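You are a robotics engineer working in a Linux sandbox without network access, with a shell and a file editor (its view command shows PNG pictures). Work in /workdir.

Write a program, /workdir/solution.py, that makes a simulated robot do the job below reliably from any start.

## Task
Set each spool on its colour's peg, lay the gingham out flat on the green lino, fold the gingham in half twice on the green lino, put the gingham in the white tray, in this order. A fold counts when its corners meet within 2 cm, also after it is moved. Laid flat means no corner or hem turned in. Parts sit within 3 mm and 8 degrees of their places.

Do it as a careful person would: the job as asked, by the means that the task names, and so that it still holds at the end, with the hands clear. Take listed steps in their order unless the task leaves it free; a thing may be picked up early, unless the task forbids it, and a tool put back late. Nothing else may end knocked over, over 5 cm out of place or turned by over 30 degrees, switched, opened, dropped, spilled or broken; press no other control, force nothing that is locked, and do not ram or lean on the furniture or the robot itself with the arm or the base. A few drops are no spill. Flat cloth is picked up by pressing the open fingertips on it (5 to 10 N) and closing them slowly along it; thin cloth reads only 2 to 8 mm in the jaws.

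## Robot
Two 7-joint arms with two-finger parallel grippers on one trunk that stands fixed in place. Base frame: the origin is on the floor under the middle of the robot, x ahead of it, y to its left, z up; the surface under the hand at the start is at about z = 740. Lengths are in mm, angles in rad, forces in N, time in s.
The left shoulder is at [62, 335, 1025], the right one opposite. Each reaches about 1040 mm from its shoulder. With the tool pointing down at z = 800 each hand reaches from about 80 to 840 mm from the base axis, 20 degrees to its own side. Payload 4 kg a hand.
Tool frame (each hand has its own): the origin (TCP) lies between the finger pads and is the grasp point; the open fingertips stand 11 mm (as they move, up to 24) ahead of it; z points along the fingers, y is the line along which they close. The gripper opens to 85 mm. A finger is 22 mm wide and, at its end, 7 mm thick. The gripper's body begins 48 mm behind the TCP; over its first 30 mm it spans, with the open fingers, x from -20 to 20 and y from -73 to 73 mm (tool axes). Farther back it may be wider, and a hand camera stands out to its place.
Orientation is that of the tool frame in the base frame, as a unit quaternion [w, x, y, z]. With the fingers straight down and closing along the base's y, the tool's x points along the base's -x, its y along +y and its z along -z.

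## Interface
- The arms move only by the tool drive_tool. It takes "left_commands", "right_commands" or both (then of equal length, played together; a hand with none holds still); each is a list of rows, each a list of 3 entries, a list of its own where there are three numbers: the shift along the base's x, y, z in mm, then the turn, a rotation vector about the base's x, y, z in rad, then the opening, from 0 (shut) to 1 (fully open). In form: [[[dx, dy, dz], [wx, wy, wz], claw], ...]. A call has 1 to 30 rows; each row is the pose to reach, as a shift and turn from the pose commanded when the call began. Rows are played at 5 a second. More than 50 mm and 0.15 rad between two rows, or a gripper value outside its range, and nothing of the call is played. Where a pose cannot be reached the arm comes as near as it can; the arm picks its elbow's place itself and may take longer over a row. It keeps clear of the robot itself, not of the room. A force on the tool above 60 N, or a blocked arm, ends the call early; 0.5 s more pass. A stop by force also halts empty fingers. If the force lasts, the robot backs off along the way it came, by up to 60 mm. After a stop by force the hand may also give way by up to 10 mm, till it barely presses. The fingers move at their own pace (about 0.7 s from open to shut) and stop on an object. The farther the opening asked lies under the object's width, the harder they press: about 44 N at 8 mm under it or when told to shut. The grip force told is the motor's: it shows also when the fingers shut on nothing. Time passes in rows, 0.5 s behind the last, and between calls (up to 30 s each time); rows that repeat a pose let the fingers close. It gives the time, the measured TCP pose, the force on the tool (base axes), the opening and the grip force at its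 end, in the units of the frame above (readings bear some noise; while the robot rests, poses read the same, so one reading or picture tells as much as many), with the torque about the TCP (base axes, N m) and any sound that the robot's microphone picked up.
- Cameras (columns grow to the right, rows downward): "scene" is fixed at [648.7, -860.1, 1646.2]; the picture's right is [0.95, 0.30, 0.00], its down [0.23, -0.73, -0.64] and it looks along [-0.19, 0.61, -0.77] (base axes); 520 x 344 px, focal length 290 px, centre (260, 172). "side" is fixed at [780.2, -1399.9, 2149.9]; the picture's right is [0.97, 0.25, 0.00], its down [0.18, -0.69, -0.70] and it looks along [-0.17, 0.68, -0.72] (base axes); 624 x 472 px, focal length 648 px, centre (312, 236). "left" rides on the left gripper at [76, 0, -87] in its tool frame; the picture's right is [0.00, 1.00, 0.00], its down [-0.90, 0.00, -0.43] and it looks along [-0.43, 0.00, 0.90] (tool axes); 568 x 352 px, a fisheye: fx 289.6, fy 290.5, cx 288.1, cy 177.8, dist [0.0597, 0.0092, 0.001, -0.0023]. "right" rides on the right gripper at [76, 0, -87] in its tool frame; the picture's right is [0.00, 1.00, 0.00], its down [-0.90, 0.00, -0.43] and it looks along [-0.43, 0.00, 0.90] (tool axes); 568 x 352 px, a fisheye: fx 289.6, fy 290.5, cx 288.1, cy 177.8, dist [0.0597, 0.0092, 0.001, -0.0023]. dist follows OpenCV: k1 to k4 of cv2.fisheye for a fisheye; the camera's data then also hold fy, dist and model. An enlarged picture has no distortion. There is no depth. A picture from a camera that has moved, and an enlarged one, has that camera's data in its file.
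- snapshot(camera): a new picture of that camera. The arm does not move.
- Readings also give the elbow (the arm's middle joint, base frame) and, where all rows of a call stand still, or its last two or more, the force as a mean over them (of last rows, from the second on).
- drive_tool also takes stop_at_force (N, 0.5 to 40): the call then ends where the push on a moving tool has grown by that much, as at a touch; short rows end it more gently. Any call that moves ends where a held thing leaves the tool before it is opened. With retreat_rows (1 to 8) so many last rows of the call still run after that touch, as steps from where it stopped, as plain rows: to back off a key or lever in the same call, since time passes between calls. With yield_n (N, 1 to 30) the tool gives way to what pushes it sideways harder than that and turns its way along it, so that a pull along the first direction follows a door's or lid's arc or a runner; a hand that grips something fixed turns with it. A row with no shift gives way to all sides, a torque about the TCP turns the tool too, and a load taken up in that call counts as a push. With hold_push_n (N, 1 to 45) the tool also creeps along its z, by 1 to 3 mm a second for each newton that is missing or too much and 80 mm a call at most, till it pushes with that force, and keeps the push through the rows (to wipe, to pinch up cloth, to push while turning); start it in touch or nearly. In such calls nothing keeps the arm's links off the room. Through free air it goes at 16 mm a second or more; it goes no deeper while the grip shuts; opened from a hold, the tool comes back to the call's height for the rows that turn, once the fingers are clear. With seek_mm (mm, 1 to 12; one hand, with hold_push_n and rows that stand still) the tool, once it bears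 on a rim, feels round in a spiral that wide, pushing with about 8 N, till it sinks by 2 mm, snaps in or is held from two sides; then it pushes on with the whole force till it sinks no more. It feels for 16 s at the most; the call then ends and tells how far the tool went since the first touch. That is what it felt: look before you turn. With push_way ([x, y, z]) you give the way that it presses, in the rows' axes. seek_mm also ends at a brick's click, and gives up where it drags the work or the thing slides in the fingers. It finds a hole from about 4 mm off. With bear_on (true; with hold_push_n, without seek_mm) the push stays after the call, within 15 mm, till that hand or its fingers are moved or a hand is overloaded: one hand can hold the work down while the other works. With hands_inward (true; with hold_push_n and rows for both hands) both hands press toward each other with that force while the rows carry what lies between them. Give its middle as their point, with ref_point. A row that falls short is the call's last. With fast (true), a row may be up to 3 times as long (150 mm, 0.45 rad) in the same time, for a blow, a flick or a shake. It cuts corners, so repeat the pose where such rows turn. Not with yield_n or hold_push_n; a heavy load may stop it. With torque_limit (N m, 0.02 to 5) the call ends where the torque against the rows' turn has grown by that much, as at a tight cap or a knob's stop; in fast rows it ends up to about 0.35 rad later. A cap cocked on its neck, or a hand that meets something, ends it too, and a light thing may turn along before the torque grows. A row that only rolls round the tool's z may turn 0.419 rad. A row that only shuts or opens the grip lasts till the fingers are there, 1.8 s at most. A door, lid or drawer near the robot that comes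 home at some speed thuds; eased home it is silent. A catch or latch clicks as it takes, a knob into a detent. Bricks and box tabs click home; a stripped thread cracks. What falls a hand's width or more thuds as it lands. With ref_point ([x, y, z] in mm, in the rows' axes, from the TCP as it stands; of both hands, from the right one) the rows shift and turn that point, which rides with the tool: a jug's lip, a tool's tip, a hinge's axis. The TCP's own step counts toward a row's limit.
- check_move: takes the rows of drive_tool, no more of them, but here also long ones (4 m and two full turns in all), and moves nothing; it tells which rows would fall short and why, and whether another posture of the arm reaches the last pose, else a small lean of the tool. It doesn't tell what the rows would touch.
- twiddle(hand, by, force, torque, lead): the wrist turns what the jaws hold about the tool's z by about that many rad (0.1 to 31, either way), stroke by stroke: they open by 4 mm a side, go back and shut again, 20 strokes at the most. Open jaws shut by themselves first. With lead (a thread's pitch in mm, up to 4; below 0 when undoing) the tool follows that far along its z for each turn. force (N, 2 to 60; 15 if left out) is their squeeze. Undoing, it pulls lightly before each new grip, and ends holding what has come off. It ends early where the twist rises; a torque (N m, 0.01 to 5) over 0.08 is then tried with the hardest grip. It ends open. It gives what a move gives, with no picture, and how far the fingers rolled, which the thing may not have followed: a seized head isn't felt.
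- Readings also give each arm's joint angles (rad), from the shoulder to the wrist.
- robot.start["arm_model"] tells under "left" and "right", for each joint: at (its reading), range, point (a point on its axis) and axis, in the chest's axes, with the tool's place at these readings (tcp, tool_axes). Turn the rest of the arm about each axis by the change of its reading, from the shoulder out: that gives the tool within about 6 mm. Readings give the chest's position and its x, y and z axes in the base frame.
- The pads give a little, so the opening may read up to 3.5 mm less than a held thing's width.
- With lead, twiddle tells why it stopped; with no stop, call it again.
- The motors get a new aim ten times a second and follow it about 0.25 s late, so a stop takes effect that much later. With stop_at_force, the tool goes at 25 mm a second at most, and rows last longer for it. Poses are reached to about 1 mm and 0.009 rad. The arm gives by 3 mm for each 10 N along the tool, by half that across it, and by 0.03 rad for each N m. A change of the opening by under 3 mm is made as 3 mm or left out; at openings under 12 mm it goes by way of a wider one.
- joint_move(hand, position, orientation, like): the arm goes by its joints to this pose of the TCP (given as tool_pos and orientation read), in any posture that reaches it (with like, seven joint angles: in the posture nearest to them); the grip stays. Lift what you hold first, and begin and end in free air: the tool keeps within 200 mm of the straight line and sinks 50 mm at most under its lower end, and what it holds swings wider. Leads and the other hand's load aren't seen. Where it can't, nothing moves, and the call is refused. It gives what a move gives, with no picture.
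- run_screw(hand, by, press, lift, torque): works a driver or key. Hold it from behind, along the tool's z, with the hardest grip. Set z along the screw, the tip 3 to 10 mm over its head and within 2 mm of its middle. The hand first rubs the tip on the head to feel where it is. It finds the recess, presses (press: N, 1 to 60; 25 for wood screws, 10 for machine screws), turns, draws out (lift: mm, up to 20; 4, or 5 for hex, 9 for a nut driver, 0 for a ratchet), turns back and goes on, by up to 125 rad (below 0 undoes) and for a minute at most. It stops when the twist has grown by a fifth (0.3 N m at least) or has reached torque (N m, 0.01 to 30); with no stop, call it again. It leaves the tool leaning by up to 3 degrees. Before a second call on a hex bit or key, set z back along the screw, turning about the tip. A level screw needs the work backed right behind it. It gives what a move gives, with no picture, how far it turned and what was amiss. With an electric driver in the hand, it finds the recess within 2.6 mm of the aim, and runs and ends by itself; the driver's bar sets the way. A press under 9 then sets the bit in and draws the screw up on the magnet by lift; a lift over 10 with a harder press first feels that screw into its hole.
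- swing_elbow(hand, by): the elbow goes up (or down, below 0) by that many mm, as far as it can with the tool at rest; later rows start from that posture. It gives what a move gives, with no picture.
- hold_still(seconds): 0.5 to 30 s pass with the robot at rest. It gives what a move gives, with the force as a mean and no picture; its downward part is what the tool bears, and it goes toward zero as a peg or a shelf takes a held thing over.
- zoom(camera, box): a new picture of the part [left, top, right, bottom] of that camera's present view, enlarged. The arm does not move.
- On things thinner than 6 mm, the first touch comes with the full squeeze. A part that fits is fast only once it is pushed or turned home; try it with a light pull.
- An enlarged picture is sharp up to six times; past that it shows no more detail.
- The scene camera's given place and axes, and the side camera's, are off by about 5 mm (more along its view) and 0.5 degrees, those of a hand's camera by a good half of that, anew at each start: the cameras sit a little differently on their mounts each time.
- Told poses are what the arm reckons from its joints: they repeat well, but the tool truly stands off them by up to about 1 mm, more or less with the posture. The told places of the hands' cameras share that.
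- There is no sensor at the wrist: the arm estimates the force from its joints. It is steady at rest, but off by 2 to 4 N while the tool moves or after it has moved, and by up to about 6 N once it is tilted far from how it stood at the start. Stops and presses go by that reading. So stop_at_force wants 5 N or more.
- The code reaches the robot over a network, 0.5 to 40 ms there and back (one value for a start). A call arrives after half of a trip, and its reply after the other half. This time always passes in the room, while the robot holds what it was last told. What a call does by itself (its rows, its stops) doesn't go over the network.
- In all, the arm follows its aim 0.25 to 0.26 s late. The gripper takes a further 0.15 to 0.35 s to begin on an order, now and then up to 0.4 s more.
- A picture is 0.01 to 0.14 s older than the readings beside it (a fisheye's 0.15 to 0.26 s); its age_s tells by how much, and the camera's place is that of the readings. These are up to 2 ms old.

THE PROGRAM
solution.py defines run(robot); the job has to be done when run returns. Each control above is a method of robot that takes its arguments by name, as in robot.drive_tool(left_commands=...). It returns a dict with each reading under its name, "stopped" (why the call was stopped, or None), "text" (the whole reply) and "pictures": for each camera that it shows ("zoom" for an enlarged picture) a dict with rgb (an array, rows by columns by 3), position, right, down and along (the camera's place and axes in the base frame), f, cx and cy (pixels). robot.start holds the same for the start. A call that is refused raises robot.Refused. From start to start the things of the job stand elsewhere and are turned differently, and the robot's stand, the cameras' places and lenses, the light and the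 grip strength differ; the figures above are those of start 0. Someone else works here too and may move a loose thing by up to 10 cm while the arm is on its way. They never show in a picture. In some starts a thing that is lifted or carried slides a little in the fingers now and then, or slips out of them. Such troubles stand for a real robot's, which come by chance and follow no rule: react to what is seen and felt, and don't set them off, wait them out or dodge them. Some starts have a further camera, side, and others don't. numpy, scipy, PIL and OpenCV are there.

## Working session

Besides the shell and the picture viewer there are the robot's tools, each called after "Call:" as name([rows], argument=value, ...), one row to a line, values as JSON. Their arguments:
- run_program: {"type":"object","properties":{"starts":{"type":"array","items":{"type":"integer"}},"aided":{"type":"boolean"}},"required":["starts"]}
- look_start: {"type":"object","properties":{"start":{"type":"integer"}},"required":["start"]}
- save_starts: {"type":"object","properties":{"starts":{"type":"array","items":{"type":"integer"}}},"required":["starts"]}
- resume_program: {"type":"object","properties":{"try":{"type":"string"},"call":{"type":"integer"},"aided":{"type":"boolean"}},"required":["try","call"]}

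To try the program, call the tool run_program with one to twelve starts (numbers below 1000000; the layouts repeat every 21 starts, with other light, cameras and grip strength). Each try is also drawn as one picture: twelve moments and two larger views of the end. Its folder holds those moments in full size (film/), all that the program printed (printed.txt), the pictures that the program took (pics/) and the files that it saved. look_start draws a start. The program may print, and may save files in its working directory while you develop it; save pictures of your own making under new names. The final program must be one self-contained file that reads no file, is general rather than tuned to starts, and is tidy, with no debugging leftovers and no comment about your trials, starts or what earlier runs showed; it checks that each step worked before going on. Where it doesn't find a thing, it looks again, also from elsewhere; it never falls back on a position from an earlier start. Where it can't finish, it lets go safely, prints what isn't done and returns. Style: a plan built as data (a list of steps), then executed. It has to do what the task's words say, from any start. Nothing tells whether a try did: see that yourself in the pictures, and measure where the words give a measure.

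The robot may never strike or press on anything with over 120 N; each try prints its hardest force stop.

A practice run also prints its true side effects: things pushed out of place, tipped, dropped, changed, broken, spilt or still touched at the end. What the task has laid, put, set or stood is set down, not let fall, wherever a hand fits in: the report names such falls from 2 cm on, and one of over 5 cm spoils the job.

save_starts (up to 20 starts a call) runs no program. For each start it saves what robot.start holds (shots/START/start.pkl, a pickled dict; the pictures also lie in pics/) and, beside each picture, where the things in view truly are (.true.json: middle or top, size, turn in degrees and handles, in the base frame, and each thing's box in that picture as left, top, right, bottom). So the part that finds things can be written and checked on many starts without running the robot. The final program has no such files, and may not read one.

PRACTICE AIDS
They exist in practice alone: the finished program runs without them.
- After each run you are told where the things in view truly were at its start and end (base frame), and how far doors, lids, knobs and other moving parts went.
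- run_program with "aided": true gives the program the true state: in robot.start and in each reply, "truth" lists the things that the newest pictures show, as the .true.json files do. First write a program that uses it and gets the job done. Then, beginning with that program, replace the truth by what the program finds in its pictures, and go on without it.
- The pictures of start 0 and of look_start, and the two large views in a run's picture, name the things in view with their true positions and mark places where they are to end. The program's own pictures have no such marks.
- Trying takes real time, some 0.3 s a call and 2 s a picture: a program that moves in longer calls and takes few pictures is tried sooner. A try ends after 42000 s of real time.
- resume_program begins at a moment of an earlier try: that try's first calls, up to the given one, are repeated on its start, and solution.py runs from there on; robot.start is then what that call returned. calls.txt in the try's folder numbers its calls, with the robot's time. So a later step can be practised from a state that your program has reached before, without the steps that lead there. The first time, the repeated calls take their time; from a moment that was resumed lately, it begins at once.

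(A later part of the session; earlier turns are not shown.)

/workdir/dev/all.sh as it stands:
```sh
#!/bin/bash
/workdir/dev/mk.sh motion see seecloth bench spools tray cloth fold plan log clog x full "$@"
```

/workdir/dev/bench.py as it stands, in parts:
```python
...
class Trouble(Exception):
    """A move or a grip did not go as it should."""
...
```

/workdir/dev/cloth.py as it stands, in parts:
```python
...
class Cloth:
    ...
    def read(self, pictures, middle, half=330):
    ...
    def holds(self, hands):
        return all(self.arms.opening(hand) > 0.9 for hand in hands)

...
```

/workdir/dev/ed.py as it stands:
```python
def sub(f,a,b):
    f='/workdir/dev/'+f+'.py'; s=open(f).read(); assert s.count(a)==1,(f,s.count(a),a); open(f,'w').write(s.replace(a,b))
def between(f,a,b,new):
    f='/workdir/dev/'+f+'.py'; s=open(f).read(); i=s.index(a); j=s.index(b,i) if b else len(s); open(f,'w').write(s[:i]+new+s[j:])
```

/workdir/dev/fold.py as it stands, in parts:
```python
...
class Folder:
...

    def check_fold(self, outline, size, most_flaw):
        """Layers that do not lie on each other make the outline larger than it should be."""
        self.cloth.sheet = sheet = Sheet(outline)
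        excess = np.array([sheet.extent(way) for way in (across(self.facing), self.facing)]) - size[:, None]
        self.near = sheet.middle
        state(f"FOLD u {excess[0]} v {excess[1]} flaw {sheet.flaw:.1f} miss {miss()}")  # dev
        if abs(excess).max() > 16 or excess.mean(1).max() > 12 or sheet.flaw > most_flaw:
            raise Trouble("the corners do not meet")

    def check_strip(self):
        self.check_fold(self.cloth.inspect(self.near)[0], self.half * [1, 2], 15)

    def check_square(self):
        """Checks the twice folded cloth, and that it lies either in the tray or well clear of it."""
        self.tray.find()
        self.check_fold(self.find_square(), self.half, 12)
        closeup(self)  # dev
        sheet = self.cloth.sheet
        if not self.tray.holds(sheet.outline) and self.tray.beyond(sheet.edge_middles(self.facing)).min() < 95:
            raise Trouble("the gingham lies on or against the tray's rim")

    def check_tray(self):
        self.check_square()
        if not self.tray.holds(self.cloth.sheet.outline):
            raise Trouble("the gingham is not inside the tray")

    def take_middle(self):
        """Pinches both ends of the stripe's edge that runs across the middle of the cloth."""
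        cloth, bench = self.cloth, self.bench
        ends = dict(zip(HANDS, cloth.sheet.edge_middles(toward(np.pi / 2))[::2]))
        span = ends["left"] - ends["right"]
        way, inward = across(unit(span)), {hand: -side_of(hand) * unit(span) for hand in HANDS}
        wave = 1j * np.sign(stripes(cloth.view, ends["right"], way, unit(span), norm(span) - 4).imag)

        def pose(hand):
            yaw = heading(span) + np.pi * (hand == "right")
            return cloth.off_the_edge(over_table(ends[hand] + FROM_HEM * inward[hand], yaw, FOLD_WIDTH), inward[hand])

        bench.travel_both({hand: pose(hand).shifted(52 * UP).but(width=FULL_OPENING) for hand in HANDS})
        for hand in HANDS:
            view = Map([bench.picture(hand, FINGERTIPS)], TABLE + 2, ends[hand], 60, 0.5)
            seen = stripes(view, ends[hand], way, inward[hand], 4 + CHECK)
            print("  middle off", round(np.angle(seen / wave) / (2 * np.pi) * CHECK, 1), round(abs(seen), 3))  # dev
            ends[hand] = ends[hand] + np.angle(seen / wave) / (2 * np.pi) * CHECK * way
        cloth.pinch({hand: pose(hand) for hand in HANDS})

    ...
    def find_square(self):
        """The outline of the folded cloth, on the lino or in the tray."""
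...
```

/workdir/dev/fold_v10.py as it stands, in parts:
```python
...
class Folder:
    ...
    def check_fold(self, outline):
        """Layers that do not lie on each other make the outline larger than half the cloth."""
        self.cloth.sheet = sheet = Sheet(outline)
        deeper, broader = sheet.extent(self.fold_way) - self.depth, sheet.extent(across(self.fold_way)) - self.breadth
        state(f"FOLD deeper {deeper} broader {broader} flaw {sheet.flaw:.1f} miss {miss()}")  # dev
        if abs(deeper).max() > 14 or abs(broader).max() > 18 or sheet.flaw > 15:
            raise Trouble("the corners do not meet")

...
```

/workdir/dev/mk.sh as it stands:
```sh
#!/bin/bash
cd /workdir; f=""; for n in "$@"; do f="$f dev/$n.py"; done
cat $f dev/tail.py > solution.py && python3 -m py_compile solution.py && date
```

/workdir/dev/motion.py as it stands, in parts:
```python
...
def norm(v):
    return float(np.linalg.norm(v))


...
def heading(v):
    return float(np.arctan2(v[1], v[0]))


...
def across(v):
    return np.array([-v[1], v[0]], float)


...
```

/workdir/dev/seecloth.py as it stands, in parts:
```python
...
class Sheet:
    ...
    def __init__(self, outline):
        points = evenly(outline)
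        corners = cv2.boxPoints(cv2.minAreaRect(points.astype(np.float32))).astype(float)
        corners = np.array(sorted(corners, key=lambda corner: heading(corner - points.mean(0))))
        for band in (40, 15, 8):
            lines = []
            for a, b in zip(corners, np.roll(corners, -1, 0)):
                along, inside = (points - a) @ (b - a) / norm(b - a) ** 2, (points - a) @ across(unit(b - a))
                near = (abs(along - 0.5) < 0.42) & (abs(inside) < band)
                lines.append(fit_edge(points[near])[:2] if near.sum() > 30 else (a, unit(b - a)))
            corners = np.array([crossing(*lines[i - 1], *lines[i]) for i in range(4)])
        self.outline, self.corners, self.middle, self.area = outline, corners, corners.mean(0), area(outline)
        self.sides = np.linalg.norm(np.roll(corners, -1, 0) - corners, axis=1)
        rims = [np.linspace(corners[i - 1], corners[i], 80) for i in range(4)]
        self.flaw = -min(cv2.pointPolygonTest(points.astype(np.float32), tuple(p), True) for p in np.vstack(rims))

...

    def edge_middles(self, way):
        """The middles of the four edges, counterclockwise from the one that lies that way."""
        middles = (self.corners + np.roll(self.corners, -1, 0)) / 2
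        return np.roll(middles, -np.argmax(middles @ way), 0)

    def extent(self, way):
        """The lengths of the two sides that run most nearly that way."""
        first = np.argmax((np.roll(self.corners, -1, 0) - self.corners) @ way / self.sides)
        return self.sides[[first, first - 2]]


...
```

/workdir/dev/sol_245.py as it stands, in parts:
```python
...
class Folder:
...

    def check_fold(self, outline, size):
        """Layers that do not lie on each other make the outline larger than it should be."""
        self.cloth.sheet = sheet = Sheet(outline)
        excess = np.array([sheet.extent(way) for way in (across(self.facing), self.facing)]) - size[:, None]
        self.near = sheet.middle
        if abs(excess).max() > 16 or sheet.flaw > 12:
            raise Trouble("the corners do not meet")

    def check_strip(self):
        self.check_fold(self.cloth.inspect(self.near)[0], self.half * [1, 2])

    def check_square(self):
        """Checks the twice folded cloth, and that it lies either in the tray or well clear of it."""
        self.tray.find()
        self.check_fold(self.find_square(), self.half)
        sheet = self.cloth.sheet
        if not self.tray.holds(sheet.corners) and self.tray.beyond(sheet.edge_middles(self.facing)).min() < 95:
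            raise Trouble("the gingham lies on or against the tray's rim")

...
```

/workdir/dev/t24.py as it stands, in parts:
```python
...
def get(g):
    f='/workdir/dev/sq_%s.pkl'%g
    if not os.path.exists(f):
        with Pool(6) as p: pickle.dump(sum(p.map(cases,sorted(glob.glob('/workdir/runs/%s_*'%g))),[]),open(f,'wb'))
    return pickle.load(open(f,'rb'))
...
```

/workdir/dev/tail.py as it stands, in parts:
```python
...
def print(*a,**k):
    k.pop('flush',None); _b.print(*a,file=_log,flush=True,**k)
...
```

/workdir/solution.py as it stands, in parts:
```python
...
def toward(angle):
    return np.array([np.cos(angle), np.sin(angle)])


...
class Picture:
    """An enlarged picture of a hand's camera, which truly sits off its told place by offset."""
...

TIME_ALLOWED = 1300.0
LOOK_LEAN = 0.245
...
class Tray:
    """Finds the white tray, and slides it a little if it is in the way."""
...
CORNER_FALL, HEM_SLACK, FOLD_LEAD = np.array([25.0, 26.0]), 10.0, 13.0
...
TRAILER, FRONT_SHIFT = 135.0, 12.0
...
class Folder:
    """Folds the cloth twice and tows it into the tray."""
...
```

```bash
cd /workdir && python3 - <<'E'
exec(open('dev/ed.py').read())
sub('seecloth','''        corners = cv2.boxPoints(cv2.minAreaRect(points.astype(np.float32))).astype(float)
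        corners = np.array(sorted(corners, key=lambda corner: heading(corner - points.mean(0))))''','''        self.frame = cv2.boxPoints(cv2.minAreaRect(points.astype(np.float32))).astype(float)
        corners = np.array(sorted(self.frame, key=lambda corner: heading(corner - points.mean(0))))''')
sub('seecloth','''    def edge_middles(self, way):''','''    def bluntness(self, way):
        """How far the outline stays from that corner of the smallest rectangle round it."""
        return np.linalg.norm(self.outline - self.frame[np.argmax(self.frame @ way)], axis=1).min()

    def edge_middles(self, way):''')
sub('fold','def check_fold(self, outline, size, most_flaw):','def check_fold(self, outline, size):')
sub('fold','sheet.flaw > most_flaw','sheet.flaw > 15')
sub('fold','self.half * [1, 2], 15)','self.half * [1, 2])')
sub('fold','self.find_square(), self.half, 12)','self.find_square(), self.half)')
between('fold','    def check_tray(self):','    def take_middle(self):','''    def check_tray(self):
        """Towing may roll the second fold, which lengthens the open side, or tuck the fold's open end under."""
        self.check_square()
        sheet = self.cloth.sheet
        if not self.tray.holds(sheet.outline):
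            raise Trouble("the gingham is not inside the tray")
        if sheet.extent(self.facing)[1] > self.half[1] + 8 or sheet.bluntness(self.facing + across(self.facing)) > 17:
            raise Trouble("the corners no longer meet")

''')
E
cat dev/ed.py; grep -n "def check_tray" -A14 dev/fold.py; dev/all.sh e95
```

```text
def sub(f,a,b):
    f='/workdir/dev/'+f+'.py'; s=open(f).read(); assert s.count(a)==1,(f,s.count(a),a); open(f,'w').write(s.replace(a,b))
def between(f,a,b,new):
    f='/workdir/dev/'+f+'.py'; s=open(f).read(); i=s.index(a); j=s.index(b,i) if b else len(s); open(f,'w').write(s[:i]+new+s[j:])
75:    def check_tray(self):
76-        """Towing may roll the second fold, which lengthens the open side, or tuck the fold's open end under."""
77-        self.check_square()
78-        sheet = self.cloth.sheet
79-        if not self.tray.holds(sheet.outline):
80-            raise Trouble("the gingham is not inside the tray")
81-        if sheet.extent(self.facing)[1] > self.half[1] + 8 or sheet.bluntness(self.facing + across(self.facing)) > 17:
82-            raise Trouble("the corners no longer meet")
83-
84-    def take_middle(self):
85-        """Pinches both ends of the stripe's edge that runs across the middle of the cloth."""
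86-        cloth, bench = self.cloth, self.bench
87-        ends = dict(zip(HANDS, cloth.sheet.edge_middles(toward(np.pi / 2))[::2]))
88-        span = ends["left"] - ends["right"]
89-        way, inward = across(unit(span)), {hand: -side_of(hand) * unit(span) for hand in HANDS}
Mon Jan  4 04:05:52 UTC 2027
```

Call:
run_program(starts=[255,256,270], aided=true)

```text
start 255: the program ran to its end; ended at 44 s after 14 calls; force stops 0; side effects: none; picture: runs/248_start255/film.png
truly, at the start (base frame, mm): red linen spool middle [467.0, 180.0, 769.0], turned -33.0 degrees; green linen spool middle [593.0, 149.0, 769.0], turned 59.0 degrees; blue linen spool middle [528.0, 172.0, 769.0], turned -179.0 degrees; yellow linen spool middle [383.0, 157.0, 769.0], turned -90.0 degrees; black linen spool middle [509.0, 128.0, 769.0], turned 93.0 degrees; gingham middle [745.0, 200.0, 761.0], its own corners [[762.0, 170.0, 744.0], [780.0, 75.0, 754.0], [784.0, 96.0, 776.0], [677.0, 305.0, 741.0]], 24% lying open; green lino top [540.0, -135.0, 740.0], turned -90.0 degrees; fabric tray top [403.0, -512.0, 744.0], turned -93.0 degrees; thread stand middle [443.0, 245.0, 772.0], turned -90.0 degrees; thread board middle [443.0, 205.0, 744.0], turned -90.0 degrees
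truly, at the end (base frame, mm): red linen spool middle [467.0, 180.0, 769.0], turned -33.0 degrees; green linen spool middle [593.0, 149.0, 769.0], turned 59.0 degrees; blue linen spool middle [528.0, 172.0, 769.0], turned -179.0 degrees; yellow linen spool middle [383.0, 157.0, 769.0], turned -90.0 degrees; black linen spool middle [509.0, 128.0, 769.0], turned 93.0 degrees; gingham middle [745.0, 200.0, 761.0], its own corners [[762.0, 170.0, 744.0], [780.0, 75.0, 754.0], [784.0, 96.0, 776.0], [677.0, 305.0, 741.0]], 24% lying open; green lino top [540.0, -135.0, 740.0], turned -90.0 degrees; fabric tray top [403.0, -512.0, 744.0], turned -93.0 degrees; thread board middle [443.0, 205.0, 744.0], turned -90.0 degrees; thread stand middle [443.0, 245.0, 772.0], turned -90.0 degrees; white tray middle [403.0, -512.0, 755.0], turned -93.0 degrees; wing nut middle [577.0, -670.0, 751.0], turned -10.0 degrees; black collar middle [545.0, -715.0, 746.0], turned -90.0 degrees; yellow painting t-shirt middle [716.0, -460.0, 775.0], its own corners (two of the hem, then the upper outer ends) [[797.0, -464.0, 742.0], [721.0, -483.0, 741.0], [700.0, -361.0, 741.0], [777.0, -533.0, 743.0]], the middle of its top edge [625.0, -407.0, 742.0], 17% lying open; wing nut middle [642.0, -670.0, 751.0], turned 7.0 degrees

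start 256: the program ran to its end; ended at 48 s after 16 calls; force stops 0; side effects: none; picture: runs/248_start256/film.png
truly, at the start (base frame, mm): red linen spool middle [379.0, 232.0, 769.0], turned 12.0 degrees; green linen spool middle [465.0, 138.0, 754.0], turned -167.0 degrees; blue linen spool middle [530.0, 192.0, 769.0], turned -165.0 degrees; yellow linen spool middle [333.0, 207.0, 769.0], turned -90.0 degrees; black linen spool middle [240.0, 157.0, 764.0], turned 125.0 degrees; gingham middle [675.0, 193.0, 767.0], its own corners [[686.0, 162.0, 742.0], [698.0, 64.0, 761.0], [712.0, 88.0, 771.0], [596.0, 295.0, 743.0]], 16% lying open; green lino top [490.0, -85.0, 740.0], turned -90.0 degrees; fabric tray top [360.0, -432.0, 744.0], turned -98.0 degrees; thread stand middle [393.0, 295.0, 772.0], turned -90.0 degrees; thread board middle [393.0, 255.0, 744.0], turned -90.0 degrees
truly, at the end (base frame, mm): red linen spool middle [379.0, 232.0, 769.0], turned 12.0 degrees; green linen spool middle [465.0, 138.0, 754.0], turned -167.0 degrees; blue linen spool middle [530.0, 192.0, 769.0], turned -165.0 degrees; yellow linen spool middle [333.0, 207.0, 769.0], turned -90.0 degrees; black linen spool middle [240.0, 157.0, 764.0], turned 125.0 degrees; gingham middle [675.0, 193.0, 767.0], its own corners [[686.0, 162.0, 742.0], [698.0, 64.0, 761.0], [712.0, 88.0, 771.0], [596.0, 295.0, 743.0]], 16% lying open; green lino top [490.0, -85.0, 740.0], turned -90.0 degrees; fabric tray top [360.0, -432.0, 744.0], turned -98.0 degrees; white tray middle [360.0, -432.0, 755.0], turned -98.0 degrees; thread board middle [393.0, 255.0, 744.0], turned -90.0 degrees; thread stand middle [393.0, 295.0, 772.0], turned -90.0 degrees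; wing nut middle [527.0, -620.0, 751.0], turned -10.0 degrees; black collar middle [495.0, -665.0, 746.0], turned -90.0 degrees; yellow painting t-shirt middle [666.0, -410.0, 775.0], its own corners (two of the hem, then the upper outer ends) [[747.0, -414.0, 742.0], [671.0, -433.0, 741.0], [650.0, -311.0, 741.0], [727.0, -483.0, 743.0]], the middle of its top edge [574.0, -357.0, 742.0], 17% lying open; wing nut middle [592.0, -620.0, 751.0], turned 7.0 degrees; black collar middle [560.0, -665.0, 746.0], turned -90.0 degrees

start 270: the program ran to its end; ended at 45 s after 14 calls; force stops 0; side effects: none; picture: runs/248_start270/film.png
truly, at the start (base frame, mm): red linen spool middle [397.0, 169.0, 769.0], turned 23.0 degrees; green linen spool middle [566.0, 161.0, 761.0], turned -68.0 degrees; blue linen spool middle [245.0, 150.0, 769.0], turned 123.0 degrees; yellow linen spool middle [333.0, 157.0, 769.0], turned -90.0 degrees; black linen spool middle [502.0, 175.0, 769.0], turned 176.0 degrees; gingham middle [695.0, 200.0, 761.0], its own corners [[712.0, 170.0, 744.0], [730.0, 75.0, 754.0], [734.0, 96.0, 776.0], [627.0, 305.0, 741.0]], 24% lying open; green lino top [490.0, -135.0, 740.0], turned -90.0 degrees; fabric tray top [385.0, -453.0, 744.0], turned -99.0 degrees; thread stand middle [393.0, 245.0, 772.0], turned -90.0 degrees; thread board middle [393.0, 205.0, 744.0], turned -90.0 degrees; white tray middle [385.0, -453.0, 755.0], turned -99.0 degrees
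truly, at the end (base frame, mm): red linen spool middle [397.0, 169.0, 769.0], turned 23.0 degrees; green linen spool middle [566.0, 161.0, 761.0], turned -68.0 degrees; blue linen spool middle [245.0, 150.0, 769.0], turned 123.0 degrees; yellow linen spool middle [333.0, 157.0, 769.0], turned -90.0 degrees; black linen spool middle [502.0, 175.0, 769.0], turned 176.0 degrees; gingham middle [695.0, 200.0, 761.0], its own corners [[712.0, 170.0, 744.0], [730.0, 75.0, 754.0], [734.0, 96.0, 776.0], [627.0, 305.0, 741.0]], 24% lying open; green lino top [490.0, -135.0, 740.0], turned -90.0 degrees; fabric tray top [385.0, -453.0, 744.0], turned -99.0 degrees; thread board middle [393.0, 205.0, 744.0], turned -90.0 degrees; thread stand middle [393.0, 245.0, 772.0], turned -90.0 degrees; white tray middle [385.0, -453.0, 755.0], turned -99.0 degrees; wing nut middle [527.0, -670.0, 751.0], turned -10.0 degrees; yellow painting t-shirt middle [666.0, -460.0, 775.0], its own corners (two of the hem, then the upper outer ends) [[747.0, -464.0, 742.0], [671.0, -483.0, 741.0], [650.0, -361.0, 741.0], [727.0, -533.0, 743.0]], the middle of its top edge [575.0, -407.0, 742.0], 17% lying open; binding leaflet middle [882.0, 100.0, 873.0], turned -90.0 degrees; black collar middle [495.0, -715.0, 746.0], turned -90.0 degrees; wing nut middle [592.0, -670.0, 751.0], turned 7.0 degrees
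```

```bash
cd /workdir && for d in runs/248_start*; do echo == $d; grep " tip " $d/log.txt; done
```

```text
== runs/248_start255
[4 t23]   before l tip 12.2 F [ 0.2 -0.9 -0.1] w 41.1
[5 t24]   after  l tip 3.6 F [-0.2 -1.3  4.9] w 41.6
[5 t24]   before l tip 3.6 F [-0.2 -1.3  4.9] w 41.6
[6 t26]   after  l tip -0.0 F [-0.3 -2.4  1.2] w 0.0
[6 t26]   before l tip -0.0 F [-0.3 -2.4  1.2] w 0.0
[7 t27]   after  l tip -0.0 F [-1.1 -1.6  4.6] w 0.0
[9 t30] yaw 0.3 l tip 6.2 F [ 0.8 -0.7 -0.6] w 40.0
[10 t31]    pressed l tip -0.0 F [-0.5 -0.4  7. ] w 40.0
[11 t36] yaw 2.0 l tip 2.8 F [ 0.2 -1.5  0.9] w 40.0
[12 t38]    pressed l tip 0.1 F [-1.7  0.1  7.6] w 40.5
[13 t43] yaw 3.7 l tip 2.2 F [ 0.7 -0.3  0.5] w 40.0
[14 t44]    pressed l tip 0.1 F [-1.1 -0.5  6.6] w 40.5
== runs/248_start256
[4 t24]   before l tip 13.0 F [-2.8  0.9  1.5] w 41.6
[5 t25]   after  l tip 4.5 F [-2.6  0.9  2.7] w 41.6
[5 t25]   before l tip 4.5 F [-2.6  0.9  2.7] w 41.6
[6 t26]   after  l tip 3.8 F [-2.6  0.5  6.3] w 41.6
[6 t26]   before l tip 3.8 F [-2.6  0.5  6.3] w 41.6
[7 t28]   after  l tip 0.2 F [-0.8  0.   2. ] w 0.0
[7 t28]   before l tip 0.2 F [-0.8  0.   2. ] w 0.0
[8 t29]   after  l tip 0.1 F [-1.4  1.1  4.9] w 0.0
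[10 t32] yaw 0.3 l tip 7.1 F [-2.4  0.8  1.8] w 40.0
[12 t35]    pressed l tip 0.4 F [-3.2  2.1  8.7] w 40.5
[13 t40] yaw 2.0 l tip 2.9 F [-1.1  0.9  2.9] w 40.0
[14 t42]    pressed l tip 0.3 F [-2.4  1.4  7.6] w 40.5
[15 t47] yaw 3.7 l tip 2.5 F [-0.2  0.3  2. ] w 40.0
[16 t48]    pressed l tip 0.5 F [-1.8  2.1  7.7] w 40.5
== runs/248_start270
[4 t23]   before l tip 12.8 F [ 2.2  1.6 -1.3] w 41.1
[5 t25]   after  l tip 2.9 F [-1.1 -0.8  5. ] w 42.0
[5 t25]   before l tip 2.9 F [-1.1 -0.8  5. ] w 42.0
[6 t27]   after  l tip -0.0 F [-0.3 -0.7  2. ] w 0.0
[6 t27]   before l tip -0.0 F [-0.3 -0.7  2. ] w 0.0
[7 t27]   after  l tip -0.0 F [-0.6 -0.7  3.8] w 0.0
[9 t30] yaw 0.3 l tip 6.8 F [1.9 1.  0.8] w 39.6
[10 t32]    pressed l tip 0.1 F [-1.1  2.8  8.2] w 39.9
[11 t37] yaw 2.0 l tip 2.4 F [-1.   1.2  0.2] w 39.6
[12 t38]    pressed l tip 0.1 F [-0.1  3.   7.6] w 39.9
[13 t43] yaw 3.7 l tip 2.8 F [0.3 1.1 0.1] w 39.6
[14 t45]    pressed l tip 0.1 F [-0.8  2.8  7.4] w 39.9
```

```bash
cd /workdir && python3 - <<'E'
exec(open('dev/ed.py').read())
sub('bench','TIME_ALLOWED = 1300.0','TIME_ALLOWED = 1800.0')
E
python3 dev/final.py | head -3; cp solution.py dev/sol_249.py; timeout 500 python3 dev/mock.py 2>&1 | tail -12
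cat > dev/t28.py <<'E'
__name__='x'
exec(open('/workdir/dev/t24.py').read())
def state(*a): pass
def miss(): return ''
def closeup(*a): pass
for g in sys.argv[1].split(','):
  for c in get(g):
    tag,sh,m,w,half,wood=c; p=Picture(*sh); T=Tray.__new__(Tray); T.middle,T.way=m,w; T.find=lambda:0
    F=Folder(NS(bench=NS(look=lambda *a,**k:p,table=NS(at=lambda *a:wood)),arms=None,wood=None),T); F.near=p.eye[:2]; F.half=half; F.facing=toward(-np.pi/2)
    try: F.check_tray(); r='ok'
    except Trouble as e: r=str(e)
    if 'not inside' not in r: print(tag,r,end='; ')
E
python3 dev/t28.py 245,246
```

```text
undefined {'Rotation', 'collections', 'itertools', 'contextlib', 'np', 'cv2', 'trouble'}
unused {'_', '__init__'} set()
2087 lines; longest 130 ; >130: 0
held [445.  -32.  778.1]
[([440.0, -59.0, 792.0], 386), ([424.0, -74.0, 806.0], 341), ([403.0, -93.0, 820.0], 289), ([385.0, -112.0, 820.0], 272), ([385.0, -142.0, 820.0], 277), ([387.0, -172.0, 820.0], 304), ([388.0, -202.0, 820.0], 329), ([389.0, -231.0, 821.0], 351), ([390.0, -261.0, 821.0], 371), ([391.0, -290.0, 822.0], 390), ([392.0, -319.0, 821.0], 409), ([393.0, -349.0, 816.0], 428), ([393.0, -378.0, 811.0], 447), ([394.0, -398.0, 804.0], 436), ([394.0, -410.0, 799.0], 424), ([394.0, -422.0, 792.0], 411), ([395.0, -433.0, 782.0], 396), ([395.0, -439.0, 777.0], 388), ([395.0, -459.0, 782.0], 399), ([394.0, -472.0, 795.0], 408), ([394.0, -475.0, 816.0], 414), ([394.0, -475.0, 837.0], 419), ([394.0, -475.0, 921.0], 437)]
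150 [385.5 138.  769.9] False
170 [385.5 158.  769.9] False
176 [385.5 158.  769.9] False
182 [385.5 158.  769.9] False
190 [385.5 158.  769.9] False
215 [385.5 203.  769.9] False
-1.0 [367.  129.  820.1] [ 0. -0.]
1.0 [677.  129.  820.1] [-0.  0.]
232:372 ok; 236:707 the corners do not meet; 236:1006 the corners no longer meet; 239:345 ok; 242:450 ok; 243:392 ok; 244:403 ok; 245:430 the corners do not meet; 245:728 ok; 246:1156 ok; 247:939 the corners no longer meet; 250:456 the corners no longer meet; 251:512 ok; 252:457 ok; 254:507 the corners no longer meet; 255:450 ok; 255:667 ok; 258:387 the corners no longer meet; 258:576 ok; 259:395 ok; 260:568 ok; 261:358 ok; 261:596 ok; 262:464 ok; 264:450 ok; 266:398 ok; 270:520 ok; 
```

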